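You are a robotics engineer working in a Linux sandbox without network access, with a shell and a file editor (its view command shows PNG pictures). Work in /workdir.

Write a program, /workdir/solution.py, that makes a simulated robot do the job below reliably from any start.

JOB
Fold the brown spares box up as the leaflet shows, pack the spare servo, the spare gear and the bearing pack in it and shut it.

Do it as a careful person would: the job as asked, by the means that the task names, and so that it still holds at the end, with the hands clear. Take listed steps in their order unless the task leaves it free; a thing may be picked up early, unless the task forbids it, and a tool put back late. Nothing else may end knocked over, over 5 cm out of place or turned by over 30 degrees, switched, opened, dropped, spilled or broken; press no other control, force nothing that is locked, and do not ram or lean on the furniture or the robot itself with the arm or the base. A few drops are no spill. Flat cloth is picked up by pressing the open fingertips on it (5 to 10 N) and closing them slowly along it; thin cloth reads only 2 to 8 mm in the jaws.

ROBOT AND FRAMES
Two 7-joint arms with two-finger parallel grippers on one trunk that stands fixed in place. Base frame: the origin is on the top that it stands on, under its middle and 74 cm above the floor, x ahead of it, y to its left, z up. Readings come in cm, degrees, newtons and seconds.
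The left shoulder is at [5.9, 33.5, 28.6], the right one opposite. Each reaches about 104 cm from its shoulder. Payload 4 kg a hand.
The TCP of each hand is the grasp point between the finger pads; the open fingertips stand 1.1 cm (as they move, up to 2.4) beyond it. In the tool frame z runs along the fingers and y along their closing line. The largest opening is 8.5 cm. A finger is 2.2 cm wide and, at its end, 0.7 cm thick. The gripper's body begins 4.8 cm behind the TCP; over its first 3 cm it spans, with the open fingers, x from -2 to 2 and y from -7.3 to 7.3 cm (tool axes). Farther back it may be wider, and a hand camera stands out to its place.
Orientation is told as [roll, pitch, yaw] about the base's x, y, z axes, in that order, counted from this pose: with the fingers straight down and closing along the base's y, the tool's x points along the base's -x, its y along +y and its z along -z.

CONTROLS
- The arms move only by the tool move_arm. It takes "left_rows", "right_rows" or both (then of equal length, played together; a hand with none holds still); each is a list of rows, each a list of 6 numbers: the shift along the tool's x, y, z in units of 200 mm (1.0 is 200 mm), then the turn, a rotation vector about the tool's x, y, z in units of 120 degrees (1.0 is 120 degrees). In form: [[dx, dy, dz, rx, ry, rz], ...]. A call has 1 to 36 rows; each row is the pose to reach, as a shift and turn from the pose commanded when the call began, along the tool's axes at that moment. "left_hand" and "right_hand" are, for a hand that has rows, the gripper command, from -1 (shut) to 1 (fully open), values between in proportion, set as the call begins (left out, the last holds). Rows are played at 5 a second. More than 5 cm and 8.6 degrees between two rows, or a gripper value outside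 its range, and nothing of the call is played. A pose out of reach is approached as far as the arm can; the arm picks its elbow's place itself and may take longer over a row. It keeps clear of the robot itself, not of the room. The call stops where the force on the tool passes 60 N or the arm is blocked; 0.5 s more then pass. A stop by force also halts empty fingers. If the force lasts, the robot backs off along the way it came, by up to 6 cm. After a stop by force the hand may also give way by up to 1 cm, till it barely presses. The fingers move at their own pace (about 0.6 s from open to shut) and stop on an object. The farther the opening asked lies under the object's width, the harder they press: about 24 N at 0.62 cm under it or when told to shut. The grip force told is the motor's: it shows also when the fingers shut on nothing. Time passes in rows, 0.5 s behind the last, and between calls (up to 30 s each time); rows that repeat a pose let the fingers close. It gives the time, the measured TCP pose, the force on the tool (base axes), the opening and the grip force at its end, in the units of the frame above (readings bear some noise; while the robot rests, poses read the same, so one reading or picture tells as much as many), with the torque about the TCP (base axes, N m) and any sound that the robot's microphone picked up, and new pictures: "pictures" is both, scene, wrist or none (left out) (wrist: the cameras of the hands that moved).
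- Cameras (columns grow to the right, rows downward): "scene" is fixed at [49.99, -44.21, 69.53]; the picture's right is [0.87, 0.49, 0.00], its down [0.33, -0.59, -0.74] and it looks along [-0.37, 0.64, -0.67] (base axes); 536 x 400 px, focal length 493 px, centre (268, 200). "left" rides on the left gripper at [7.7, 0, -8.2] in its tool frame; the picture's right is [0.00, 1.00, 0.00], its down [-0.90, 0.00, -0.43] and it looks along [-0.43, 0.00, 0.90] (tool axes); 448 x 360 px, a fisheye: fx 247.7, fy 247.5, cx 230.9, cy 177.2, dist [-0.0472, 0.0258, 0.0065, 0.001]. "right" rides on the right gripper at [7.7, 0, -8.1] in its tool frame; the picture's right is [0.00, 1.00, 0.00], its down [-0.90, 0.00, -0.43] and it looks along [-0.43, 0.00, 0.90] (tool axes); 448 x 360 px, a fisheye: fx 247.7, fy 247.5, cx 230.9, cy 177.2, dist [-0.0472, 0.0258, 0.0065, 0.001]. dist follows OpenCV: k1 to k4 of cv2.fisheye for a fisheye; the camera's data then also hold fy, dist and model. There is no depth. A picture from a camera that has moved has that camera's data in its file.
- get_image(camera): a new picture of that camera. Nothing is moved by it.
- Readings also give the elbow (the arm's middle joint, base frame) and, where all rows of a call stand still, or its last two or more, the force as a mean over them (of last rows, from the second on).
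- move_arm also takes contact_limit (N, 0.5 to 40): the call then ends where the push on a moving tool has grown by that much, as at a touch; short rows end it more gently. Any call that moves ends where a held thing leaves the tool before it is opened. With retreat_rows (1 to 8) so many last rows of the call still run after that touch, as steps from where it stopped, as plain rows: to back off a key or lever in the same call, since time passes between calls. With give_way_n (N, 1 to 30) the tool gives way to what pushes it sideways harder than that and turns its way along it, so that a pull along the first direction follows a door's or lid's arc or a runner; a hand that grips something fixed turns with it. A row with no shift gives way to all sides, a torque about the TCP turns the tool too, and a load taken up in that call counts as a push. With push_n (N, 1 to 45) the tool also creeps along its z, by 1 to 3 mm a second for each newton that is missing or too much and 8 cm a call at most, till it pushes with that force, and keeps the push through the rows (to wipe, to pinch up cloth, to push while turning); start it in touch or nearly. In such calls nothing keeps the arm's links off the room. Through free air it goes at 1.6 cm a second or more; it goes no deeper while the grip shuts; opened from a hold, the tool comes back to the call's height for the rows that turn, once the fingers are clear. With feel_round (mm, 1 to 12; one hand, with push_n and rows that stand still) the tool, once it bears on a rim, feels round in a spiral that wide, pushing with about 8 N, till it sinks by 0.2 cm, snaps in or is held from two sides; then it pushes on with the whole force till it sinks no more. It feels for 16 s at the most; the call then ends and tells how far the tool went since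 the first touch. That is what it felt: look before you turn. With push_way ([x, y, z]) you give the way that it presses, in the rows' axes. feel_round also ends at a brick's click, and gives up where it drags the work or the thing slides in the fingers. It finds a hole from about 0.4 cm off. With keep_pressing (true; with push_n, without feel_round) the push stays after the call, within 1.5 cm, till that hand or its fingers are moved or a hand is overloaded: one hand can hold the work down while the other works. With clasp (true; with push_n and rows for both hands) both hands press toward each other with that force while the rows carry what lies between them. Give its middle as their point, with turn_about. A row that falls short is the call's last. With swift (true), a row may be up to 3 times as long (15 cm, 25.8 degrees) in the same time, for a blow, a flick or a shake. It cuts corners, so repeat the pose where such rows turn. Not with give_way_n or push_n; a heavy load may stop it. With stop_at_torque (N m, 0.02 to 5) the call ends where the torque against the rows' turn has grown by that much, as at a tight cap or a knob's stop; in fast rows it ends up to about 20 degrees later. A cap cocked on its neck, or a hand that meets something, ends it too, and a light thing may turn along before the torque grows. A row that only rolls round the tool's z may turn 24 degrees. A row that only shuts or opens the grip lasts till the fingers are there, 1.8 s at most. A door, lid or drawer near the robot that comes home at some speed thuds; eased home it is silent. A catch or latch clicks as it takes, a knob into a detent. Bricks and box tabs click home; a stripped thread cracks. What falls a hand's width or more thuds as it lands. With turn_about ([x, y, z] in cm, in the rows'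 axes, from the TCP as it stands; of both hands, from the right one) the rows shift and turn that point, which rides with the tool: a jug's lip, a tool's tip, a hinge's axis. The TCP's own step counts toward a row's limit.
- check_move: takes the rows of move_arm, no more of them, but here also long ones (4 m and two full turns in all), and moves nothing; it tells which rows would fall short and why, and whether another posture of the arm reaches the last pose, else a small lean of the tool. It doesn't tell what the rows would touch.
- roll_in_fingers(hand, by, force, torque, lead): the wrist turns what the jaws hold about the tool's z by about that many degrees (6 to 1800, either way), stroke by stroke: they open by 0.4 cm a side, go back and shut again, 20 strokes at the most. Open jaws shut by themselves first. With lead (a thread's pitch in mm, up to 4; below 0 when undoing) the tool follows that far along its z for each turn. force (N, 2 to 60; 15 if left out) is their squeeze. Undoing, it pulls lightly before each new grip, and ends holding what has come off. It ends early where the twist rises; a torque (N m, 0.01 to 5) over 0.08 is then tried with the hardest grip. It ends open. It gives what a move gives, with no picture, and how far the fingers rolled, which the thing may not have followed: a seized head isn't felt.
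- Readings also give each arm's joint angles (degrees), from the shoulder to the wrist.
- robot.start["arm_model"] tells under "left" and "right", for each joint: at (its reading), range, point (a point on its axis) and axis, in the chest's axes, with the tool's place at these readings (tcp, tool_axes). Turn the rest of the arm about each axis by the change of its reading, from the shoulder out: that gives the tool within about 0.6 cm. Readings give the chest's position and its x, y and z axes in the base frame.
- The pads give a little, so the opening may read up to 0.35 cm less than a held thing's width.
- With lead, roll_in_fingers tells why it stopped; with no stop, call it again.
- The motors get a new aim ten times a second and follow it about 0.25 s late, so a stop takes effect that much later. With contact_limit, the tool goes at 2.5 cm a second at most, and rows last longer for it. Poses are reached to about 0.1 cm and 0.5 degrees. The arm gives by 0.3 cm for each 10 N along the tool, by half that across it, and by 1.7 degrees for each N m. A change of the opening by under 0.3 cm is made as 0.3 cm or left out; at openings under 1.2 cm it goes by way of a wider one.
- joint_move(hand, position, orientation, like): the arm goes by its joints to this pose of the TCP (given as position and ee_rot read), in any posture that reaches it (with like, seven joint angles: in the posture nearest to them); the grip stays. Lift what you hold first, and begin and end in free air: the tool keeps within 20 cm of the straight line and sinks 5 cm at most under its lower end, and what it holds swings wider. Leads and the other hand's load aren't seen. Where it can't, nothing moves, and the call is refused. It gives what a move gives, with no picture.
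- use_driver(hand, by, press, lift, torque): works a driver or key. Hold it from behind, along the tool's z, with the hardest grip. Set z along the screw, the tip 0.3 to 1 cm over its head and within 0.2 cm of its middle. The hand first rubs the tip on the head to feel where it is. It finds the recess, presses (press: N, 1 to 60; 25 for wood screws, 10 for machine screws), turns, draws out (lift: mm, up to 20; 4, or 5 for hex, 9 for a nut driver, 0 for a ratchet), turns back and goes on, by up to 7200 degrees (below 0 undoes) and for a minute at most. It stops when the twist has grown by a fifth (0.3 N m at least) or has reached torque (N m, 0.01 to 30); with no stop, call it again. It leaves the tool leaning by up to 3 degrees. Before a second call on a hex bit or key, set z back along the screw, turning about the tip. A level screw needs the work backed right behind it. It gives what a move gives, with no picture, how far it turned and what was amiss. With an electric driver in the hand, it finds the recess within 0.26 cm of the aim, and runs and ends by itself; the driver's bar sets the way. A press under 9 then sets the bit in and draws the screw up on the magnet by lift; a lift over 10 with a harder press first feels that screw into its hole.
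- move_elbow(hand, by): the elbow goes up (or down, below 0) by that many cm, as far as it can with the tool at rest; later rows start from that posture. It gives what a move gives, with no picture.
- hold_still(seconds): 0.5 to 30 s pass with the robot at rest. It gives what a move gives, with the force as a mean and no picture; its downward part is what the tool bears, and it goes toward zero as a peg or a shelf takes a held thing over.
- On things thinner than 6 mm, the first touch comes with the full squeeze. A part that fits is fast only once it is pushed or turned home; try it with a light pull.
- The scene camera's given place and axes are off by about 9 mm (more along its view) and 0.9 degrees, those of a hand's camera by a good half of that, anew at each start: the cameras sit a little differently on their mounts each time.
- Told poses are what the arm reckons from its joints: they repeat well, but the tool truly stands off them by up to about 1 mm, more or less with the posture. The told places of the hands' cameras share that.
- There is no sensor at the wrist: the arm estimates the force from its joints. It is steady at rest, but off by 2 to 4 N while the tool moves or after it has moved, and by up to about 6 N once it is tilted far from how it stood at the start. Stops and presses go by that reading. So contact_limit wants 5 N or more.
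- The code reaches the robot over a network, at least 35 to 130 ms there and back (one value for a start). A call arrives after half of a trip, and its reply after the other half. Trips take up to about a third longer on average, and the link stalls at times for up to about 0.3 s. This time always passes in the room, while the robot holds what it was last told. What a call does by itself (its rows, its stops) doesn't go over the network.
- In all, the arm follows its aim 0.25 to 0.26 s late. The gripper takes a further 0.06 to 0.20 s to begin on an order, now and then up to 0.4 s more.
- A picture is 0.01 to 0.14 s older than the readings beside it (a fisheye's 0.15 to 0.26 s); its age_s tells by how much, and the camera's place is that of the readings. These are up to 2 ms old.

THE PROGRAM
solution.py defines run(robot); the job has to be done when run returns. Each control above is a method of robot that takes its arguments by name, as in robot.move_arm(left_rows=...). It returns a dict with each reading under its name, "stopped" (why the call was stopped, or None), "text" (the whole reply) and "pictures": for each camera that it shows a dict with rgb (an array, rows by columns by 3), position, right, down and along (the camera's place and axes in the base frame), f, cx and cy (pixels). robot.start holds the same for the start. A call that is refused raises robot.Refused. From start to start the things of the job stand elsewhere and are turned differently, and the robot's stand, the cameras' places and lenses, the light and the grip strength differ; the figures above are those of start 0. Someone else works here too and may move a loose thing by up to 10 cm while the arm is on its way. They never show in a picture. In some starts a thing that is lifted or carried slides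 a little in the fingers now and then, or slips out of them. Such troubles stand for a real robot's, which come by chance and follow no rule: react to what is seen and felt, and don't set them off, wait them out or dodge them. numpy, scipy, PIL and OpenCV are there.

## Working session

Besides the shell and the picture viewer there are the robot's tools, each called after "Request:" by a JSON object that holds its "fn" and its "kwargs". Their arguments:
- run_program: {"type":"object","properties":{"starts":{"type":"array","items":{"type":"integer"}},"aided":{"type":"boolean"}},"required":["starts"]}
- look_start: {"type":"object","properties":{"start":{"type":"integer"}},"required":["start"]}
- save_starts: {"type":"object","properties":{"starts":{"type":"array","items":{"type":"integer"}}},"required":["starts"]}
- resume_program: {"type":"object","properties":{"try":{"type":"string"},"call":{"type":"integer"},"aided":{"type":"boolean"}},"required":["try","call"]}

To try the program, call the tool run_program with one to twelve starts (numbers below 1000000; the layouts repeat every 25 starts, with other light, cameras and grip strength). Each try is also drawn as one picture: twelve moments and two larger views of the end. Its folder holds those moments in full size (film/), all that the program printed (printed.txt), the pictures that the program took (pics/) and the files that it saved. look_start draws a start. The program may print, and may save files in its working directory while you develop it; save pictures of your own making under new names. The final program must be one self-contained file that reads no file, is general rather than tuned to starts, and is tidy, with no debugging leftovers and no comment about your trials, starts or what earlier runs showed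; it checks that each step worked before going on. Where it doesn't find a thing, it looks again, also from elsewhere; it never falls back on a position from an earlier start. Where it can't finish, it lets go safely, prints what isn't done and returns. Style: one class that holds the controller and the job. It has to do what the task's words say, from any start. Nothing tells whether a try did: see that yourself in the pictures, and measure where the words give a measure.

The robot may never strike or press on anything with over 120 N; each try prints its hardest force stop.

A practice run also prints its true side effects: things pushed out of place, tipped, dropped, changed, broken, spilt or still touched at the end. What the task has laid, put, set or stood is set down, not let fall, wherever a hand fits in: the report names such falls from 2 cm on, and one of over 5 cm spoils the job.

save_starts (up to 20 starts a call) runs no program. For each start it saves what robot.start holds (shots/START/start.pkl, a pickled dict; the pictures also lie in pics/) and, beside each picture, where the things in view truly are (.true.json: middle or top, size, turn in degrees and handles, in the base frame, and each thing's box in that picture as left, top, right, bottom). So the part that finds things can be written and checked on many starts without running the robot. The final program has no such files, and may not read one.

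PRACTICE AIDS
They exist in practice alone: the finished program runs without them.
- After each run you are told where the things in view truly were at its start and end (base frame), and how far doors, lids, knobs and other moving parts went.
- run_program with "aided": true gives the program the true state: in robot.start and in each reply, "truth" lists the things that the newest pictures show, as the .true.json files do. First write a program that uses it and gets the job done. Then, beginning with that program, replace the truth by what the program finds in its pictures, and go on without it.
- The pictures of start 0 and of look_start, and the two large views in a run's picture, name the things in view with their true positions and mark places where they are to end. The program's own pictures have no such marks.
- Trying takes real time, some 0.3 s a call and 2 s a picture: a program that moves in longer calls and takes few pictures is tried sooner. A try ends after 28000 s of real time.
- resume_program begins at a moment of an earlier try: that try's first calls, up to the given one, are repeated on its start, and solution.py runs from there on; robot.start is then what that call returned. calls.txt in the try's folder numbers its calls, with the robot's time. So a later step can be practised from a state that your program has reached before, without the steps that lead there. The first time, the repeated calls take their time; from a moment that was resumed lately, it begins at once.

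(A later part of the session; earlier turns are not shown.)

```bash
cd /workdir; cat src/b_moves.py
```

```text
# ------------------------------------------------------------------------- strokes of one hand
def make_stroke(turns, places, states, cost, openings=0.0, samples=None, touching=FINGER_BALLS + 2, margin=(0.8, -0.3)):
    """One movement in a thing's own frame, in those variants that keep the hand off the card.

    places[i, j] and turns[i, j] are the tool's pose for variant i at point j, and states[j] the
    creases there.  The hand's first `touching` balls are meant to meet the card; `margin` is what
    the others should keep, and must keep.  Planning looks at the points listed in `samples`.
    """
    openings = np.broadcast_to(openings, len(states))
    turns = np.broadcast_to(turns if turns.ndim == 4 else turns[:, None], places.shape + (3,))
    gaps = []
    for j, state in enumerate(states):
        centres, radii = hand_balls(places[:, j], turns[:, j], openings[j])
        gaps.append((card_distance(centres[:, touching:], state) - radii[touching:]).min(-1))
    cost = cost + shortfall(np.min(gaps, 0), *margin)
    keep = np.isfinite(cost)
    if samples is None:
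        samples = [0, 0, *np.linspace(1, len(states) - 1, 5).astype(int)]
    return SimpleNamespace(turns=turns[keep], places=places[keep], cost=cost[keep], states=states,
                           openings=openings, samples=samples)


def leanings(cameras, tilts, leans):
    """Every combination as tool orientations, with its tilt."""
    combos = np.array([(camera, tilt, lean) for camera in cameras for tilt in tilts
                       for lean in (leans if tilt else leans[:1])], float)
    return tool_turn(*combos.T), combos[:, 1]


def on_tips(turns, tips, length=TIP):
    """The TCP's places for each orientation, such that the lowest corner of the fingertips is level with tips."""
    sag = 1.1 * np.abs(turns[:, 2, 0]) + 0.6 * np.abs(turns[:, 2, 1])
    return tips + (sag[:, None] * Z - length * turns[..., 2])[:, None]


def finger_reach(turns, normal):
    """How far the shut fingertips stand out from their axis along a direction."""
    x, y = np.abs(turns[..., 0] @ normal), np.abs(turns[..., 1] @ normal)
    return np.maximum(1.1 * x + 0.6 * y, 0.6 * x + 1.1 * y)


def hold_stroke(states, spots):
    """Press the shut fingers on one of some spots of a flat panel."""
    turns, tilts = leanings(range(0, 360, 60), [0, 20, 35], range(0, 360, 45))
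    heights = CARD + np.array([6.0, 3.0] + [0.0] * len(states))
    places = np.concatenate([on_tips(turns, [x, y, 0.0] + heights[:, None] * Z) for x, y in spots])
    return make_stroke(np.tile(turns, (len(spots), 1, 1)), places, [states[0]] * 2 + states,
                       np.tile(0.04 * np.abs(tilts - 15), len(spots)), samples=[0, -1], touching=0, margin=(2.0, 0.6))


def crease_stroke(angles, name):
    """Lift a flat panel by its edge with the shut fingers and swing it over.

    The fingers are aimed inside the edge's arc, so that they bear on the edge and friction lifts it.
    """
    hinge, length, top = CREASES[name]
    outward = PANELS[name][2]
    azimuth = azimuth_of(outward)
    turns, tilts = leanings([azimuth, azimuth + 180], [0, 12, 24, 33], [azimuth + 90, azimuth - 90])
    swing = np.array([0, 0, 0, *np.arange(0.0, 15.0, 2.5), *np.arange(15.0, top, 5.0), top])
    radius = length - np.interp(swing, [0, 30, 75], [0.6, 0.75, 1.0])
    skin = np.interp(swing, [45, 90], [0.0, CARD / 2])
    sin, cos = np.sin(np.radians(swing)), np.cos(np.radians(swing))
    out = np.concatenate([[length + 0.8] * 2, radius * cos + skin * sin]) + 1.1
    up = np.concatenate([[6.0, 0.0], radius * sin + skin * (1 - cos)])
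    tips = np.array([*hinge, 0.0]) + out[:, None] * outward + up[:, None] * Z
    return make_stroke(turns, on_tips(turns, tips), [{**angles, name: a} for a in [0, 0, *swing]], 0.15 * tilts)


def ear_stroke(angles, name):
    """Sweep an ear inward with the shut fingers, low down and near its end."""
    side, end = (1 if name.startswith("right") else -1), PANELS[name][2]
    turns, tilts = leanings(range(0, 360, 45), [0, 18], range(0, 360, 90))
    hinge = np.array([9.75 * side, 7.33 * end[1], 1.8])
    swing = np.array([-24, -24, *np.arange(-10.0, 155.0, 10.0), 155])
    places = []
    for a in np.radians(swing):
        along, normal = end * np.cos(a) - side * X * np.sin(a), end * np.sin(a) + side * X * np.cos(a)
        overhang = np.maximum(turns[..., 2] @ normal, 0.0) * 2.9
        offset = finger_reach(turns, normal) + overhang + CARD / 2
        places.append(hinge + 4.2 * along + offset[:, None] * normal - TIP * turns[..., 2])
    places = np.stack(places, 1)
    places[:, 0] -= 5.5 * turns[..., 2]
    return make_stroke(turns, places, [{**angles, name: max(a, 0)} for a in swing], 0.15 * tilts)


def front_wall_stroke(angles):
    """Pinch the creased inner wall, keep it upright, and swing the front wall up by it."""
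    turns, tilts = leanings([0, 180], [0, 12, 24], [0, 180])
    swing = np.array([0, *np.arange(0.0, 91.0, 6.0)])
    tips = [0.0, -7.65, 1.7] + 5.44 * spin(-X, swing) @ -Y
    tips[0] += 5.5 * Z
    states = [angles] * 2 + [{**angles, "front wall": a, "inner wall": 90 - a} for a in swing[2:]]
    return make_stroke(turns, on_tips(turns, tips), states, 0.1 * tilts, openings=[7.0] * 2 + [0.0] * (len(swing) - 2))


def roll_stroke(angles):
    """Roll the inner wall over the ears with the shut fingers, until it hangs against them."""
    way = np.array([  # the fingertips' y and z, then the front wall, the wall top and the inner wall
        (-15.0, 11.0, 50, 0, 35), (-14.5, 6.5, 50, 0, 35), (-10.5, 7.6, 70, 0, 30), (-6.7, 8.1, 88, 0, 40),
        (-5.0, 6.9, 90, 3, 65), (-3.0, 5.5, 90, 6, 85), (-2.8, 4.4, 90, 8, 95), (-3.1, 3.3, 90, 15, 105),
        (-3.7, 2.4, 90, 25, 112), (-4.5, 1.8, 90, 40, 116), (-5.2, 1.5, 90, 50, 118), (-5.8, 1.4, 90, 56, 120)])
    turns, tilts = leanings([90, -90], [0, 12, 24], [0, 180])
    states = [{**angles, **dict(zip(["front wall", "wall top", "inner wall"], row))} for row in way[:, 2:]]
    return make_stroke(turns, on_tips(turns, way[:, :2] @ [Y, Z] - 0.12 * Z), states, 0.12 * tilts)


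def raise_stroke(angles):
    """Push on the lid's creased flap with the shut fingers: friction swings the back wall up."""
    swing = np.array([0, 0, 0, *np.arange(4.0, 101.0, 4.0)])
    lid = np.interp(swing, [0, 12, 40], [0.0, 6.0, 11.0])
    flap = np.interp(swing, [0, 8, 40], [88.0, 85.0, 68.0])
    states = [{**angles, "back wall": s - a, "lid": a, "lid flap": b} for s, a, b in zip(swing, lid, flap)]
    tips = np.array([on_panel(state, "lid flap", 0.0, 29.0, 0.0) for state in states]) + 1.1 * Y
    tips[:2] += [[0.0, 4.0, 5.0], [0.0, 4.0, 0.0]]
    states[:2] = [angles, angles]
    turns, tilts = leanings([90, -90], [0, 12, 24], [0, 180])
    return make_stroke(turns, on_tips(turns, tips), states, 0.1 * tilts)


def shut_strokes(angles):
    """Shut the lid with two hands, point for point in step; `phases` names each point's part.

    The rear hand pushes the lid over while the front hand braces the front wall.  The front hand then
    takes the lid by its flap, the rear hand goes behind the back wall as a stop, and the front hand
    tucks the flap in and presses the lid home.
    """
    def state(lid, flap):
        return {**angles, "back wall": 90.0, "lid": lid, "lid flap": flap}

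    def behind(creases):
        if creases["back wall"] + creases["lid"] < 90:
            return on_panel(creases, "lid", 0.0, 26.94, 0.0) - 2.9 * Z + 1.1 * Y
        return on_panel(creases, "lid", 0.0, 24.0, 0.0) + 1.1 * Y

    def on_flap(lid, flap):
        return on_panel(state(lid, flap), "lid flap", 0.0, 28.99, 0.0)

    first = angles["back wall"] + angles["lid"]
    swing = np.linspace(first, 151.0, 24)
    wall = np.minimum(swing - 10.0, 90.0)
    pushed = [{**angles, "back wall": w, "lid": s - w} for w, s in zip(wall, swing)]
    start, slid, stop = behind({**angles, "back wall": angles["back wall"] - 15}), behind(pushed[-1]) + [0, 2.6, -1.5], [0, 8.9, 2.5]
    brace, held = np.array([0.0, -7.9, 5.1]), state(57.0, angles["lid flap"])
    tuck = [(64, 70), (65, 80), (66, 90), (68, 100), (69, 108), (72, 110), (75, 110), (77, 108)]
    tucked = state(77.0, 100.0)
    line = [("hover", angles, start + 6 * Z, brace - 6 * BRACE), ("brace", angles, start + 6 * Z, brace),
            ("push", angles, start, brace), *(("push", creases, behind(creases), brace) for creases in pushed),
            ("push", held, slid, brace),
            *(("unbrace", held, slid, point) for point in (brace + [0, -1, 1.5], brace + [0, -3.5, 3.5])),
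            *(("reach", held, slid, point) for point in (brace + [0, -4, 8.5], on_flap(60, 44) + [0, -2, 2.5])),
            *(("take", state(*pair), slid, on_flap(*pair)) for pair in ((60, 44), (62, 55), (64, 64))),
            *(("stop", state(64, 64), point, on_flap(64, 64)) for point in (slid + [0, 2, 3], [0, 11, 12], [0, 10, 2.5], stop)),
            *(("tuck", state(*pair), stop, on_flap(*pair)) for pair in tuck),
            ("leave", tucked, stop, on_flap(77, 108) + [0, -1.5, 0.15]),
            *(("over", tucked, stop, point) for point in (on_flap(77, 108) + [0, -3, 1.2], [0, -9, 11], [0, -3, 11], [0, -3, 8.5])),
            ("press", state(90.0, 90.0), stop, [0, -3, 5.3])]
    phases, states, rear, front = (list(part) for part in zip(*line))
    phases = np.array(phases)
    samples = [0, 1, 2, 12, 20, *np.flatnonzero(phases[1:] != phases[:-1])[2:], -1]

    turns, tilts = leanings([90, -90], [0, 15, 27], [0, 180, 90])
    rear = make_stroke(turns, np.array(rear) - TIP * turns[:, None, :, 2], states, 0.08 * tilts, samples=samples,
                       touching=FINGER_BALLS + 8)
    turns, tilts = leanings([90, -90], [0, 15, 27], [0, 180])
    braced = np.isin(phases, ["hover", "brace", "push", "unbrace"])
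    turns = spin(X, np.where(braced, 28.0, 20.0)) @ turns[:, None]
    rear_edge = np.where(braced[:, None], 0.0, 1.1) * np.sign(turns[..., 1:2, 0]) * turns[..., 0]
    front = make_stroke(turns, np.array(front) - rear_edge - TIP * turns[..., 2], states, 0.08 * tilts, samples=samples)
    rear.phases = phases
    return rear, front


def step_strokes(name):
    """The strokes of the working and of the holding hand for a step, clear of all that is folded by then."""
    angles = {}
    for stage in STAGES[:1 + next(n for n, stage in enumerate(STAGES) if name in stage)]:
        for other in stage:
            angles.update(OUTCOME[other] if other != name else {})
    if name == "lid":
        return shut_strokes(angles)
    if name in CREASES:
        work = crease_stroke(angles, name)
        middle = np.array([0.0, 21.0 if "lid" in name else 0.0])
        spots = middle - np.array([[0, 0], [4.5, 0], [3, 3], [3, -3]]) @ [PANELS[name][2][:2], PANELS[name][2][1::-1]]
    elif "ear" in name:
        work, spots = ear_stroke(angles, name), [(x, y) for x in (-4, 4) for y in (-3, 3, 10)]
    elif name == "back wall":
        work, spots = raise_stroke(angles), [(0, 0), (0, -2), (-3, 0), (3, 0)]
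    elif name == "front wall":
        work, spots = front_wall_stroke(angles), [(0, 0), (0, 4), (-4, 3), (4, 3)]
    else:
        work, spots = roll_stroke(angles), [(0, 2.5), (0, 4.5)]
    return work, hold_stroke([work.states[j] for j in work.samples[1:]], spots)


def make_step(name):
    """A step's two strokes, with what each pair of their variants costs for the hands being close."""
    work, hold = step_strokes(name)
    beside = np.array(hold.samples)[np.minimum(np.arange(len(work.samples)), len(hold.samples) - 1)]
    holding = hand_balls(hold.places[:, beside], hold.turns[:, beside])
    gaps = [ball_gap(hand_balls(places[work.samples], turns[work.samples], work.openings.max()), holding).min(-1)
            for places, turns in zip(work.places, work.turns)]
    crowding = shortfall(np.array(gaps), *HAND_MARGIN)
    support = [[x, y, 0.0] for x in (-6.0, 6.0) for y in {"inner wall": [-15.0], "back wall": [22.0]}.get(name, [25.0] * ("lid " in name))]
    return SimpleNamespace(work=work, hold=hold, beside=beside, crowding=crowding, support=support,
                           least=(work.cost[:, None] + hold.cost + crowding).min())


def remaining(stages, done):
    return [rest for rest in ([name for name in stage if name not in done] for stage in stages) if rest]


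def raised_sides(angles):
    return [s for s, name in ((1, "right side"), (-1, "left side")) if angles.get(name, 0.0) > 70]


def tow_stroke(angles):
    """Take hold of the box to slide it: pinch a side wall that is up, or else press on the flat floor."""
    sides = raised_sides(angles)
    if not sides:
        turns, tilts = leanings(range(0, 360, 45), [0, 20], range(0, 360, 90))
        places = on_tips(turns, [0.0, 6.0, CARD] + np.array([[5.0], [0.0]]) * Z)
        return make_stroke(turns, places, [angles] * 2, 0.05 * tilts, samples=[0, 1])
    turns, tilts = leanings([90, -90], [0, 20, 35], [90, -90])
    spots = [np.array([[9.7 * s, y, 8.0], [9.7 * s, y, 2.6]]) for s in sides for y in (-3, 0, 3)]
    return make_stroke(np.tile(turns, (len(spots), 1, 1)), np.concatenate([on_tips(turns, tips) for tips in spots]),
                       [angles] * 2, np.tile(0.05 * tilts, len(spots)), openings=3.5, samples=[0, 1])


def grasp_stroke(name):
    """Come down on an item with the jaws level, in the item's own frame; `widths` are the jaws' on it."""
    turns, places, cost, widths = [], [], [], []
    for azimuth, width in ITEMS[name].grips.items():
        cameras = [azimuth + 90, azimuth - 90]
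        group, tilts = leanings(cameras, [0, 15, 28, 40], cameras)
        turns.append(group)
        places.append(on_tips(group, np.array([[7.5], [0.35]]) * Z, tip_length(width)))
        cost.append(0.003 * tilts ** 2 + 0.5 * width - 1.5)
        widths += [width] * len(group)
    stroke = make_stroke(np.concatenate(turns), np.concatenate(places), [{}] * 2, np.concatenate(cost),
                         openings=min(max(widths) + 3.0, 8.5), samples=[0, 1])
    stroke.widths = np.array(widths)
    return stroke


def view_stroke(height):
    """Hold the hand camera over a spot."""
    turns, tilts = leanings(range(0, 360, 30), [0, 25], range(0, 360, 60))
    places = height * Z - 0.65 * LENS[0] * turns[..., 0] * [1, 1, 0] - 0.7 * height * turns[..., 2] * [1, 1, 0]
    return make_stroke(turns, places[:, None], [{}], 0.06 * tilts, samples=[0])
```

```bash
cd /workdir; cat src/f_job.py
```

```text
    # ----------------------------------------------------------------------------- moving things
    def has_moved(self, before, after):
        return np.abs(wrap(after - before)) @ [1.0, 1.0, 0.2] > 2.0

    def tow(self, goal):
        """Slide the box one leg nearer to goal."""
        stroke = tow_stroke(self.angles)
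        pinch = bool(raised_sides(self.angles))
        legs = self.tow_legs(self.pose, goal if pinch else np.append(goal[:2], self.pose[2]), self.angles, stroke)
        if legs is None:
            self.make_plan()
            return
        hand, index, poses = legs[0].hand, legs[0].index, legs[0].poses
        places = to_world(poses, stroke.places[index, 1])
        turns = spin(Z, poses[:, 2]) @ stroke.turns[index, 1]
        self.make_room(hand, places, turns)
        self.go(hand, to_world(self.pose, stroke.places[index, 0]), turns[0], opening=stroke.openings[0])
        self.look()
        if self.has_moved(poses[0], self.pose):
            return
        (over, down), (turn, _) = self.placed(self.pose, stroke, index)
        if pinch:
            self.follow(hand, [over, down], turn)
            self.grip(hand, 0.0)
            if 0.12 < self.opening(hand) < 0.8:
                self.follow(hand, places[1:], turns[1:], step=1.5)
                self.pose = self.pose_held(hand, stroke, index)
            self.release(hand, stroke.openings[0])
        else:
            way = np.append(poses[-1, :2] - self.pose[:2], 0.0)
            way *= min(1.0, 13.0 / np.linalg.norm(way))
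            slip = 0.3 * way
            self.follow(hand, [over - slip / 2, down - slip / 2 + 0.7 * Z], turn)
            self.touch(hand, -1.7 * Z)
            shifts = np.linspace(0.0 * way, way + slip, int(np.linalg.norm(way + slip) / 0.65) + 2)
            self.push(hand, 12.0, -Z, [*np.zeros((5, 3)), *shifts, shifts[-1]])
            self.let_go(hand)
            self.pose = self.pose + way
        self.look()

    def pose_held(self, hand, stroke, index):
        """The box's pose, from that of the hand that pinches it."""
        position, turn = self.measured(hand)
        yaw = azimuth_of((turn @ stroke.turns[index, 1].T)[:, 0])
        return np.append((position - to_world([0, 0, yaw], stroke.places[index, 1]))[:2], yaw)

    def release(self, hand, opening):
        """Open the fingers and rise."""
        for _ in range(2):
            self.grip(hand, opening)
        self.shift(hand, 7.0 * Z)

    def carry(self, name, goals, tolls, height=0.0):
        """Pick an item up and set it down at the best of some poses.  Returns False if no arm can."""
        stroke = self.grasps[name]
        choice = self.choose_grasp(name, goals, tolls, height)
        if choice is None:
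            return False
        hand, index, goal = choice
        width, before = stroke.widths[index], self.items[name]
        places, turns = self.placed(before, stroke, index)
        self.go(hand, places[0], turns[0], opening=min(width + 3.0, 8.5))
        if name not in self.see_items(self.views_of(self.shoot([hand]))):
            self.seek_item(name)
            return True
        if self.has_moved(before, self.items[name]):
            return True
        (over, down), (turn, _) = self.placed(self.items[name], stroke, index)
        (above, set_down), (end_turn, _) = self.placed(goal, stroke, index)
        self.make_room(hand, np.array([above, set_down]), end_turn)
        self.follow(hand, [over, down + 3.0 * Z], turn)
        self.touch(hand, -3.0 * Z, limit=10.0, step=0.5)
        self.grip(hand, width - 1.0)

        def holding():
            return -0.7 < self.opening(hand) - width < 0.9

        if holding() and not self.shift(hand, over - down):
            try:
                self.go(hand, above + height * Z, end_turn, load=name)
            except Unfinished:
                if holding():
                    raise
        if holding():
            self.follow(hand, [self.position[hand] * [1, 1, 0] + (set_down[2] + height + 2.5) * Z])
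            self.touch(hand, -2.6 * Z, limit=8.0, step=0.3)
        self.release(hand, width + 1.4)
        if name not in self.see_items(self.views_of(self.shoot())):
            self.seek_item(name)
        return True

    def clear_items(self):
        """Move the items that lie where the box or the hands will have to go."""
        for name in ITEMS:
            for _ in range(5):
                if name in self.packed or self.in_the_way(self.items[name][None])[0] <= 0:
                    break
                spots = self.free_spots(name)
                if not self.carry(name, spots, 0.1 * np.linalg.norm(spots[:, :2] - self.items[name][:2], axis=-1)):
                    break

    def pack(self, name):
        """Put an item on its place on the box's floor."""
        for _ in range(8):
            x, y, _ = np.abs(to_local(self.pose, self.items[name] * [1, 1, 0]))
            if x < 6.8 and y < 4.6:
                self.packed.append(name)
                return
            slot = to_world(self.pose, [*ITEMS[name].slot, 0.0])
            if not self.carry(name, slot + np.arange(0.0, 360.0, 30.0)[:, None] * Z, np.zeros(12), CARD):
                spots = self.free_spots(name)
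                reach = np.max([self.grasp_costs(hand, name, spots).min(-1) for hand in HANDS], 0)
                if not self.carry(name, spots, reach):
                    break
        raise Unfinished(f"the {name} could not be packed")

    # ---------------------------------------------------------------------------------- folding
    def reach_station(self):
        """Get the box to where the next step can be done.  Returns the working hand and both variants."""
        for _ in range(14):
            self.clear_items()
            entry = self.plan[0]
            cost, *choice = self.assign(self.pose, entry.name)
            cost += self.step_room(self.pose, entry.name, self.angles)[0]
            off = np.linalg.norm(self.pose[:2] - entry.pose[:2])
            if cost < max(entry.cost + 2.5, FAIR_COST) and off < 3.0:
                return choice
            if off < 0.7 and (abs(wrap(self.pose[2] - entry.pose[2])) < 2.0 or not raised_sides(self.angles)):
                self.make_plan()
            else:
                self.tow(entry.pose)
        raise Unfinished("the box could not be moved to where the arms reach it")

    def engage(self):
        """Bring both hands over their places for the next step.  Returns the working hand and both paths."""
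        for _ in range(4):
            hand, i, k = self.reach_station()
            step, before = self.steps[self.plan[0].name], self.pose
            moves = [(OTHER[hand], step.hold, k), (hand, step.work, i)]
            hovers = {arm: [part[0] for part in self.placed(before, stroke, index)] for arm, stroke, index in moves}
            if self.arm_gap(OTHER[hand], *hovers[OTHER[hand]], 0.0) < 2.0:
                moves.reverse()
            arm, stroke, _ = moves[0]
            self.go(arm, *hovers[arm], opening=stroke.openings[0])
            arm, stroke, _ = moves[1]
            try:
                self.travel(arm, *hovers[arm], opening=stroke.openings[0])
            except Unfinished:
                for arm in HANDS:
                    self.park(arm)
                continue
            self.look()
            if not self.has_moved(before, self.pose):
                return hand, self.placed(self.pose, step.work, i), self.placed(self.pose, step.hold, k)
        raise Unfinished("the hands could not be brought to the box")

    def overbend(self, hand, seconds):
        """Make up for the arm's give at the end of a swing, and stay there while the crease sets."""
        goal = self.position[hand]
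        for _ in range(2):
            lag = goal - self.measured(hand)[0]
            if np.linalg.norm(lag) > 0.12 and np.linalg.norm(self.force(hand)) < 20.0:
                self.shift(hand, lag * min(1.0, 0.7 / np.linalg.norm(lag)))
        self.wait(seconds)

    def swing_panel(self, name, hand, places, turns, attempt):
        """Crease a panel or an ear, then let it spring back under the fingers."""
        swing = np.array([state[name] for state in self.steps[name].work.states])
        outward = spin(Z, self.pose[2]) @ PANELS[name][2]
        if name in CREASES:
            places = places - np.outer((np.arange(len(swing)) > 1) * np.clip(1 - swing / 60, 0, 1), 0.15 * attempt * outward)
        self.follow(hand, places[1:], turns[1:])
        self.overbend(hand, {"inner wall": 3.0, "lid flap": 0.5}.get(name, 15.0))
        self.follow(hand, places[swing > 0.4 * swing[-1]][::-2])
        self.shift(hand, (1.5 * outward if name in CREASES else 0.0) + 0.5 * Z)

    def raise_front_wall(self, hand, places, turns):
        self.follow(hand, places[1:2], turns[1:2])
        self.grip(hand, 0.0)
        if self.opening(hand) > 0.12:
            self.follow(hand, places[2:])
            self.wait(5.0)
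            self.follow(hand, places[-1:-8:-1])
        for _ in range(2):
            self.grip(hand, 4.0)

    def latch_inner_wall(self, hand, places, turns, attempt):
        """Roll the inner wall over, press it against the ears and rub it down until its tabs click home."""
        inward = spin(Z, self.pose[2]) @ Y
        self.follow(hand, places[1:5], turns[1:5], step=1.0)
        self.follow(hand, places[5:], step=0.4)
        self.clicked = False
        down = np.clip(np.arange(-10, 24) * 0.1, 0.0, 1.9)
        self.push(hand, 27.0 + 2.0 * attempt, -inward, -down[:, None] * Z)
        self.let_go(hand, unit(inward + 2.0 * Z), 0.5)

    def raise_back_wall(self, hand, places, turns):
        self.follow(hand, places[1:3], turns[1:3], step=1.0)
        self.follow(hand, places[3:])
        self.wait(15.0)
        self.follow(hand, places[:12:-1])
        self.shift(hand, spin(Z, self.pose[2]) @ [0.0, 3.0, 3.0])

    def shut_lid(self, rear, paths):
        front, phases, frame = OTHER[rear], self.steps["lid"].work.phases, spin(Z, self.pose[2])

        def part(hand, phase, step, **options):
            places, turns = paths[hand]
            return self.follow(hand, places[phases == phase], turns[phases == phase], step=step, **options)

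        self.take_hold(front, paths[front][0][1], frame @ BRACE, 35.0)
        part(rear, "push", 2.0)
        self.let_go(front, -frame @ BRACE, 0.2)
        part(front, "unbrace", 2.0)
        part(front, "reach", 4.0)
        part(front, "take", 0.5)
        part(rear, "stop", 3.0)
        tucked = not part(front, "tuck", 0.3, contact_limit=18.0)
        part(front, "leave", 0.15)
        part(front, "over", 2.0)
        if tucked and not part(front, "press", 0.2, contact_limit=20.0):
            self.wait(15.0)
        self.shift(front, 3.0 * Z, step=0.3)
        self.shift(rear, frame @ [0.0, 2.0, 0.0], step=0.3)
        self.shift(front, 7.0 * Z)
        self.shift(rear, 10.0 * Z)

    def fold_next(self, attempt):
        """Try the next step of the plan once.  Returns its name and whether it worked."""
        hand, (places, turns), held = self.engage()
        name = self.plan[0].name
        if name == "lid":
            self.shut_lid(hand, {hand: (places, turns), OTHER[hand]: held})
        else:
            self.follow(hand, places[:1], turns[:1])
            self.follow(OTHER[hand], held[0][:1], held[1][:1])
            self.take_hold(OTHER[hand], held[0][-1], -Z, 45.0 if name == "wall top" else 38.0)
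            if name == "front wall":
                self.raise_front_wall(hand, places, turns)
            elif name == "wall top":
                self.latch_inner_wall(hand, places, turns, attempt)
            elif name == "back wall":
                self.raise_back_wall(hand, places, turns)
            else:
                self.swing_panel(name, hand, places, turns, attempt)
            height = max(self.position[hand][2] + 4.0, 9.5)
            self.follow(hand, [np.append(place[:2], height) for place in (self.position[hand], places[0])])
            self.let_go(OTHER[hand])
        self.look(OUTCOME[name])
        return name, self.angles.get(name, 0.0) >= ENOUGH[name]

    # ---------------------------------------------------------------------------------- the job
    def do_job(self):
        self.survey()
        self.make_plan()
        self.reach_station()
        self.study_blank()
        self.do_steps()

    def do_steps(self):
        attempt = 0
        while self.plan:
            if self.plan[0].name == "lid":
                self.reach_station()
                for name in ITEMS:
                    if name not in self.packed:
                        self.pack(name)
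            name, worked = self.fold_next(attempt)
            attempt = 0 if worked else attempt + 1
            if worked:
                self.done.append(self.plan.pop(0).name)
            elif attempt == 4:
                raise Unfinished(f"the {name} did not stay folded")
        for hand in HANDS:
            self.park(hand)
```

```bash
cd /workdir; cat src/c_ctrl.py src/d_plan.py
```

```text
class Unfinished(Exception):
    """A step that could not be done."""


class BoxPacker:
    """The controller of both arms, what is known of the table, and the job."""

    def __init__(self, robot):
        self.robot = robot
        self.reading = robot.start
        self.position, self.turn = {}, {}       # the poses last commanded
        for hand in HANDS:
            self.resync(hand)
        self.clicked = False
        self.gains, self.mounts = {}, {camera: np.zeros(6) for camera in CAMERAS}
        self.table = self.room = None           # the top's corners; the distances to what is fixed
        self.pose, self.angles = None, {}       # the box: x, y, yaw; its creases
        self.items, self.packed = {}, []        # name -> x, y, yaw; the names of those in the box
        self.steps = {name: make_step(name) for stage in STAGES for name in stage}
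        self.grasps = {name: grasp_stroke(name) for name in ITEMS}
        self.done = []                          # the steps that are done
        self.plan = []                          # the steps to come, each with the box's pose for it
        self.random = np.random.default_rng(0)

    # ---------------------------------------------------------------------------- moving a hand
    def measured(self, hand):
        turn = Rotation.from_euler("xyz", self.reading[hand + "_ee_rot"], degrees=True).as_matrix()
        return np.array(self.reading[hand + "_position"], float), turn @ TOOL_DOWN

    def resync(self, hand):
        self.position[hand], self.turn[hand] = self.measured(hand)

    def opening(self, hand):
        return float(self.reading[hand + "_opening"])

    def force(self, hand):
        return np.array(self.reading[hand + "_wrist_force"], float)

    def wait(self, seconds):
        self.reading = self.robot.hold_still(seconds=seconds)

    def play(self, hand, poses, opening=None, **options):
        """Run the hand through poses.  Returns why it stopped early, or None."""
        poses = list(poses)
        poses[:1] = self.line((self.position[hand], self.turn[hand]), poses[0], 4.8)
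        if opening is not None:
            options[hand + "_hand"] = float(np.clip(opening / 4.25 - 1.0, -1.0, 1.0))
        while poses:
            batch, start, turn = poses[:36], self.position[hand], self.turn[hand]
            rows = [[*(turn.T @ (p - start) / 20.0), *(Rotation.from_matrix(turn.T @ r).as_rotvec(degrees=True) / 120.0)]
                    for p, r in batch]
            self.reading = self.robot.move_arm(**{hand + "_rows": np.array(rows).tolist()}, **options)
            stopped = self.reading["stopped"]
            self.clicked |= "click" in self.reading["text"]
            if stopped or "out of reach" in self.reading["text"]:
                self.resync(hand)
                return stopped or "out of reach"
            self.position[hand], self.turn[hand] = batch[-1]
            poses = poses[36:]
        return None

    def line(self, start, end, step=4.0):
        """Poses along a straight line between two poses, without the first."""
        twist = Rotation.from_matrix(start[1].T @ end[1]).as_rotvec()
        count = int(max(1, np.ceil(np.linalg.norm(end[0] - start[0]) / step),
                        np.ceil(np.degrees(np.linalg.norm(twist)) / 7.5)))
        return [(start[0] + (end[0] - start[0]) * t, start[1] @ Rotation.from_rotvec(twist * t).as_matrix())
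                for t in np.arange(1, count + 1) / count]

    def follow(self, hand, places, turns=None, step=4.0, **options):
        """Move through places in straight lines."""
        poses = [(self.position[hand], self.turn[hand])]
        turns = np.broadcast_to(self.turn[hand] if turns is None else turns, (len(places), 3, 3))
        for place, turn in zip(places, turns):
            poses += self.line(poses[-1], (np.asarray(place, float), turn), step)
        return self.play(hand, poses[1:], **options)

    def shift(self, hand, by, **options):
        return self.follow(hand, [self.position[hand] + by], **options)

    def grip(self, hand, opening):
        self.play(hand, [(self.position[hand], self.turn[hand])] * 4, opening=opening)

    def touch(self, hand, by, limit=5.0, step=0.15):
        """Move until something is felt.  Returns whether it was."""
        return bool(self.shift(hand, np.asarray(by, float), step=step, contact_limit=limit))

    def push(self, hand, force, way, shifts, **options):
        """Push one way with a force while going through shifts, one for each row."""
        poses = [(self.position[hand] + shift, self.turn[hand]) for shift in shifts]
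        self.play(hand, poses, push_n=force, push_way=(self.turn[hand].T @ way).tolist(), **options)
        self.resync(hand)

    def take_hold(self, hand, place, way, force):
        """Come down on the card and keep pressing while the other hand works."""
        self.follow(hand, [place - 0.8 * way])
        if not self.touch(hand, 1.8 * way):
            raise Unfinished("the card was not felt under the holding hand")
        self.push(hand, force, way, np.zeros((8, 3)), keep_pressing=True)

    def let_go(self, hand, way=Z, rise=6.0):
        """End a press and draw back."""
        for _ in range(3):
            if not self.shift(hand, 2.0 * way, step=0.5):
                break
        self.resync(hand)
        self.shift(hand, rise * way)

    # ------------------------------------------------------------------------------- clearances
    def room_distance(self, points):
        cells = np.clip((points - GROUND[0, 0] + 0.5).astype(int), 0, np.array(self.room.shape) - 1)
        return self.room[cells[..., 0], cells[..., 1], cells[..., 2]]

    def room_gap(self, balls):
        """How far an arm's balls keep from what is fixed; the fingers may touch the table."""
        centres, radii = balls
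        gap = self.room_distance(centres)
        gap[..., FINGER_BALLS:] = np.minimum(gap, centres[..., 2] + 1.0)[..., FINGER_BALLS:]
        return (gap - radii).min(-1)

    def loose_gap(self, balls, besides=None):
        """How far balls keep from the box and the items."""
        centres, radii = balls
        gap = card_distance(to_local(self.pose, centres), self.angles) if self.pose is not None else 99.0
        for x, y, _ in (pose for name, pose in self.items.items() if name != besides):
            beside = np.maximum(np.linalg.norm(centres[..., :2] - [x, y], axis=-1) - 0.9 * ITEM_RADIUS, 0.0)
            gap = np.minimum(gap, np.hypot(beside, np.maximum(centres[..., 2] - 2.4, 0.0)))
        return (gap - radii).min(-1)

    def standing_balls(self, hand):
        return arm_balls(hand, *self.measured(hand), self.opening(hand), np.array(self.reading[hand + "_elbow"]))

    def arm_gap(self, hand, position, turn, opening):
        """How far an arm would keep from the other one as that stands."""
        return ball_gap(arm_balls(hand, position, turn, opening), self.standing_balls(OTHER[hand]))

    def free_gap(self, hand, position, turn, opening, load=None):
        """How far an arm in free air, with the item that it holds, keeps from everything."""
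        centres, radii = arm_balls(hand, position, turn, opening)
        if load:
            rim = heading(np.arange(0.0, 360.0, 45.0)) * (ITEM_RADIUS - 1.0) + 1.2 * Z
            centres = np.concatenate([centres, position[..., None, :] + rim @ np.swapaxes(turn, -1, -2)], -2)
            radii = np.append(radii, [1.4] * len(rim))
        balls = (centres, radii)
        return np.min([self.room_gap(balls), self.loose_gap(balls, load), (centres[..., 2] - radii).min(-1) - 0.5,
                       ball_gap(balls, self.standing_balls(OTHER[hand]))], 0)

    def route(self, hand, start, goal, opening, load):
        """Joint sets from start to goal that keep clear, by way of raised places if need be."""
        def sweep(a, b):
            ends = arm_pose(hand, np.array([a, b]))[0]
            count = int(max(np.abs(b - a).sum() / 6, np.linalg.norm(ends[1] - ends[0]) / 1.5)) + 2
            return np.linspace(a, b, count)

        def slack(joints):
            places, turns = arm_pose(hand, joints)
            near = np.linalg.norm(places[:, None] - ends, axis=-1) + np.abs(joints[:, None] - [start, goal]).max(-1) / 8
            wanted = np.minimum(3.0, (end_gaps - 0.4 + 0.15 * near).min(-1))
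            return (self.free_gap(hand, places, turns, opening, load) - wanted).min()

        ends, end_turns = arm_pose(hand, np.array([start, goal]))
        end_gaps = self.free_gap(hand, ends, end_turns, opening, load)
        for attempt in range(300):
            vias = []
            if attempt:
                spread = 0.0 if attempt < 4 else min(25.0, 0.4 * attempt)
                rise = 6.0 * attempt if attempt < 4 else self.random.uniform(0, 30)
                places = ends + rise * Z + self.random.normal(0, 1, (2, 3)) * [spread, spread, 0]
                vias = arm_joints(hand, places, end_turns)
                vias[:, 3:] += self.random.normal(0, spread, (2, 3))
                vias = list(np.clip(vias, JOINT_LOW, JOINT_HIGH))
            stops = [start, *vias, goal]
            joints = np.concatenate([sweep(a, b) for a, b in zip(stops, stops[1:])])
            if slack(joints) >= 0:
                return joints
        return None

    def posture(self, hand):
        """The arm's six planned joints as they read, and how far its elbow is swung aside."""
        angles = np.array(self.reading[hand + "_joint angles"], float)
        return np.delete(angles, 2) * JOINT_SIGN[hand], angles[2]

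    def settle_posture(self, hand, position, turn):
        like = np.insert(arm_joints(hand, position, turn) * JOINT_SIGN[hand], 2, 0.0)
        orientation = Rotation.from_matrix(turn @ TOOL_DOWN.T).as_euler("xyz", degrees=True)
        try:
            self.reading = self.robot.joint_move(hand=hand, position=position.tolist(),
                                                 orientation=orientation.tolist(), like=like.tolist())
        except self.robot.Refused:
            return False
        self.resync(hand)
        return True

    def travel(self, hand, position, turn, opening=None, load=None):
        """Go through free air to a pose."""
        position = np.asarray(position, float)
        start = arm_joints(hand, self.position[hand], self.turn[hand])
        width = self.opening(hand) if opening is None else max(opening, self.opening(hand))
        joints = self.route(hand, start, arm_joints(hand, position, turn), width, load)
        if joints is None:
            raise Unfinished(f"the {hand} arm finds no clear way")
        poses = [(self.position[hand], self.turn[hand])]
        dense = list(zip(*arm_pose(hand, joints))) + [(position, turn)]
        for here, ahead in zip(dense, dense[1:] + [None]):
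            if ahead is None or len(self.line(poses[-1], ahead, 4.5)) > 1:
                poses += self.line(poses[-1], here, 4.5)
        stopped = self.play(hand, poses[1:], opening=opening)
        if stopped:
            raise Unfinished(f"the {hand} arm was stopped on its way ({stopped})")
        self.resync(hand)
        self.follow(hand, [position], turn)

    def park(self, hand):
        """Take an arm up and away from the box."""
        side = np.sign(SHOULDER[hand][1])
        azimuths, reaches = (grid.ravel() for grid in np.meshgrid(side * np.arange(-40.0, 121.0, 20.0), [32.0, 42.0]))
        places = SHOULDER[hand] * [1, 1, 0] + reaches[:, None] * heading(azimuths) + 30 * Z
        turns = tool_turn(azimuths)
        away = np.linalg.norm(places[:, :2] - self.pose[:2], axis=-1)
        merit = np.minimum(away, 50.0) + 4 * np.minimum(self.free_gap(hand, places, turns, 8.5), 8.0) - 0.08 * np.abs(azimuths)
        self.travel(hand, places[np.argmax(merit)], turns[np.argmax(merit)])

    def make_room(self, hand, places, turns):
        """Park the other arm if it stands in the way of these poses."""
        if self.arm_gap(hand, places, turns, 8.5).min() < 5.0:
            self.park(OTHER[hand])

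    def go(self, hand, position, turn, opening=None, load=None):
        """Travel to a pose, and get the other arm out of the way if need be."""
        if self.arm_gap(hand, position, turn, self.opening(hand)) < 2.0:
            self.park(OTHER[hand])
        try:
            self.travel(hand, position, turn, opening, load)
        except Unfinished:
            self.park(OTHER[hand])
            self.travel(hand, position, turn, opening, load)

    # --------------------------------------------------------------------------------- planning
    def placed(self, pose, stroke, index):
        """The places and orientations of a stroke's variant in the base frame."""
        return to_world(pose, stroke.places[index]), spin(Z, pose[2]) @ stroke.turns[index]

    def reach_costs(self, hand, poses, stroke):
        """What each variant of a stroke costs this arm, for each pose of the thing that it acts on."""
        poses = np.reshape(poses, (-1, 1, 1, 3))
        places = to_world(poses, stroke.places[:, stroke.samples])
        turns = spin(Z, poses[..., 2]) @ stroke.turns[:, stroke.samples]
        joints = arm_joints(hand, places, turns)
        across = -np.sign(SHOULDER[hand][1]) * places[..., -1, 1]
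        cost = stroke.cost + shortfall(joint_room(joints).min(-1), 9.0, 0.0) + 0.06 * np.maximum(across, 0.0)
        cost += 1.5 * (np.abs(joints[..., 5]).max(-1) / 90.0) ** 2
        cost[np.abs(np.diff(joints, axis=-2)).max((-1, -2), initial=0) > 100] = np.inf
        able = np.isfinite(cost)
        balls = arm_balls(hand, places[able], turns[able], stroke.openings.max(), elbow_place(hand, joints[able]))
        cost[able] += shortfall(self.room_gap(balls).min(-1), 4.0, 1.0)
        return cost

    def assign(self, pose, name):
        """The best way to do a step with the box at pose: its cost, the working hand and both variants."""
        def balls(hand, stroke, variants, samples):
            places, turns = (part[:, samples] for part in self.placed(pose, stroke, variants))
            return arm_balls(hand, places, turns, stroke.openings.max())

        step, best = self.steps[name], (np.inf, None, None, None)
        for hand in HANDS:
            cost = self.reach_costs(hand, pose, step.work).T - step.least
            if cost.min() + step.hold.cost.min() >= best[0]:
                continue
            cost = cost + self.reach_costs(OTHER[hand], pose, step.hold)
            i, k = np.unravel_index(np.argsort(cost + step.crowding, axis=None)[:16], cost.shape)
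            gap = ball_gap(balls(hand, step.work, i, step.work.samples), balls(OTHER[hand], step.hold, k, step.beside))
            total = cost[i, k] + shortfall(gap.min(-1), *HAND_MARGIN)
            n = int(np.argmin(total))
            if total[n] < best[0]:
                best = (float(total[n]), hand, i[n], k[n])
        return best

    def box_room(self, poses, angles, needed=()):
        """By how much the box, and some needed points, would stay on the table and off what is fixed."""
        poses = np.reshape(poses, (-1, 1, 3))
        bearing = [[x, y, 0.0] for x in (-6.5, 6.5) for y in (-9.0, 9.0)] + [[0.0, 14.0, 0.0]] + list(needed)
        clear = self.room_distance(to_world(poses, box_rim(angles))).min(-1) - 1.5
        return np.minimum(clear, inside(self.table, to_world(poses, bearing)).min(-1) - 1.0)

    def tow_leg(self, start, goal, angles, stroke):
        """The best hand and variant to slide the box straight from start to goal, or None."""
        poses = np.linspace(start, goal, int(np.abs((goal - start) / [2.0, 2.0, 6.0]).max()) + 2)
        room = self.box_room(poses, angles)
        if room.min() < min(room[0], room[-1], 0.0) - 0.5:
            return None
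        costs = np.array([self.reach_costs(hand, poses, stroke).max(0) for hand in HANDS])
        hand, index = np.unravel_index(np.argmin(costs), costs.shape)
        return SimpleNamespace(hand=HANDS[hand], index=index, poses=poses) if costs.min() < 14 else None

    def tow_legs(self, start, goal, angles, stroke):
        """One or two legs that bring the box to goal, or None."""
        goal = np.append(goal[:2], start[2] + wrap(goal[2] - start[2]))
        turning = 25.0 if raised_sides(angles) else 0.0
        for attempt in range(60):
            via = start + (goal - start) * self.random.uniform(0.1, 0.9, 3) + self.random.normal(0, attempt / 60, 3) * [10, 10, turning]
            stops = [start, via, goal] if attempt else [start, goal]
            legs = [self.tow_leg(a, b, angles, stroke) for a, b in zip(stops, stops[1:])]
            if all(legs):
                return legs
        return None

    def step_room(self, poses, name, angles):
        """What a step costs for the box being near an edge or a fixed thing."""
        work = self.steps[name].work
        moving = [crease for crease in PANELS if len({state.get(crease) for state in work.states}) > 1]
        states = [{**angles, **{crease: work.states[j].get(crease, 0.0) for crease in moving}} for j in work.samples[1::2]]
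        return shortfall(np.min([self.box_room(poses, state, self.steps[name].support) for state in states], 0), 2.0, 0.0) / 3

    def next_station(self, poses, bounds, stages, here, angles):
        """Of poses, the one at which the most of the next steps go well: the pose, those steps, and the way there."""
        def worth_at(k, exact):
            steps, worth, state = [], -np.abs(wrap(poses[k] - here)) @ toll, angles
            for stage in stages:
                ranked = sorted((bounds[name][k], name) for name in stage)
                for bound, name in ranked:
                    cost = bound
                    if exact and bound < (FAIR_COST if steps else np.inf):
                        cost = self.step_room(poses[k], name, state)[0] + self.assign(poses[k], name)[0]
                    if cost < (FAIR_COST if steps else np.inf):
                        steps, worth, state = steps + [(name, cost)], worth + FAIR_COST - cost, {**state, **OUTCOME[name]}
                if not set(stage) <= {name for name, _ in steps}:
                    break
            return worth if steps else -np.inf, steps

        toll = np.array([0.08, 0.08, 0.05] if raised_sides(angles) else [0.25, 0.25, 1e3])
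        stroke = tow_stroke(angles)
        hopes = np.array([worth_at(k, False)[0] for k in range(len(poses))])
        best, station = -100.0, None
        for k in np.argsort(-hopes):
            if hopes[k] <= best:
                break
            worth, steps = worth_at(k, True)
            legs = self.tow_legs(here, poses[k], angles, stroke) if worth > best else None
            if legs:
                best, station = worth, (poses[k], steps, legs)
        if station is None:
            raise Unfinished(f"no place was found where both arms can fold the {stages[0][0]}")
        return station

    def make_plan(self):
        """Choose the order of the steps and where the box stands for each; the flat blank cannot be turned."""
        def grid(spacing, yaws):
            offsets = np.stack(np.meshgrid(*[np.arange(-75.0, 76.0, spacing)] * 2, yaws), -1).reshape(-1, 3)
            reach = [np.linalg.norm((self.pose + offsets)[:, :2] - SHOULDER[hand][:2], axis=-1) for hand in HANDS]
            return self.pose + offsets[np.max(reach, 0) < 74]

        poses = np.concatenate([grid(1.5, [0.0]), grid(3.0, np.setdiff1d(np.arange(-180.0, 180.0, 15.0), 0.0))])
        poses = poses[(poses[:, 0] > -3) & (self.box_room(poses, self.angles) > -8)]
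        stages = remaining(STAGES, self.done)
        bounds, angles = {}, self.angles
        for stage in stages:
            for name in stage:
                step, bounds[name] = self.steps[name], self.step_room(poses, name, angles)
                for batch in np.array_split(np.flatnonzero(bounds[name] < np.inf), 20):
                    cost = np.min([self.reach_costs(hand, poses[batch], step.work) for hand in HANDS], 0)
                    bounds[name][batch] += (cost + (step.hold.cost + step.crowding).min(1)).min(1) - step.least + 0.5
            for name in stage:
                angles = {**angles, **OUTCOME[name]}
        self.plan, here, angles = [], self.pose, self.angles
        while stages:
            here, steps, legs = self.next_station(poses, bounds, stages, here, angles)
            swept = np.concatenate([to_world(leg.poses[:, None], box_rim(angles)).reshape(-1, 3) for leg in legs])
            for name, cost in steps:
                self.plan.append(SimpleNamespace(name=name, pose=here, cost=cost, swept=swept, rim=to_world(here, box_rim(angles))))
                angles, swept = {**angles, **OUTCOME[name]}, swept[:0]
            stages = remaining(stages, dict(steps))

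    def in_the_way(self, spots):
        """By how much items at these spots would lie within the room that the plan still needs."""
        swept, rims = (np.concatenate([getattr(entry, part) for entry in self.plan]) for part in ("swept", "rim"))
        near = cdist(spots[:, :2], rims[:, :2]).min(1) - 5.0
        return ITEM_RADIUS - np.minimum(near, cdist(spots[:, :2], swept[:, :2]).min(1, initial=99.0) - 1.5)

    def grasp_costs(self, hand, name, poses, height=0.0):
        """What each way of grasping an item costs this arm, for each of its poses."""
        stroke = self.grasps[name]
        cost = self.reach_costs(hand, poses, stroke)
        k, i = np.nonzero(np.isfinite(cost))
        places = to_world(poses[k], stroke.places[i, -1]) + height * Z
        opening = stroke.widths[i].max(initial=0.0) + 1.2
        gap = self.loose_gap(hand_balls(places, spin(Z, poses[k, 2]) @ stroke.turns[i, -1], opening), besides=name)
        cost[k, i] += shortfall(gap, 1.2, -0.4)
        return cost

    def choose_grasp(self, name, goals, tolls, height):
        """The best hand, grasp and goal to move an item by, or None."""
        costs = np.array([self.grasp_costs(hand, name, self.items[name][None]) + self.grasp_costs(hand, name, goals, height)
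                          + tolls[:, None] for hand in HANDS])
        hand, goal, index = np.unravel_index(np.argmin(costs), costs.shape)
        return (HANDS[hand], index, goals[goal]) if costs.min() < np.inf else None

    def free_spots(self, name):
        """Poses on the bare table, out of the plan's way, where an item may wait."""
        spots = GROUND[::4, ::4].reshape(-1, 3)
        spots = spots[(inside(self.table, spots) > 6) & (self.room_distance(spots + 3 * Z) > 8)]
        spots = spots[(self.in_the_way(spots) < -1.5) & (cdist(spots, to_world(self.pose, box_rim(self.angles))).min(1) > 8)]
        spots = spots[self.loose_gap((spots[:, None], np.array([7.0])), besides=name) > 0]
        return np.concatenate([spots + yaw * Z for yaw in range(0, 360, 60)])
```

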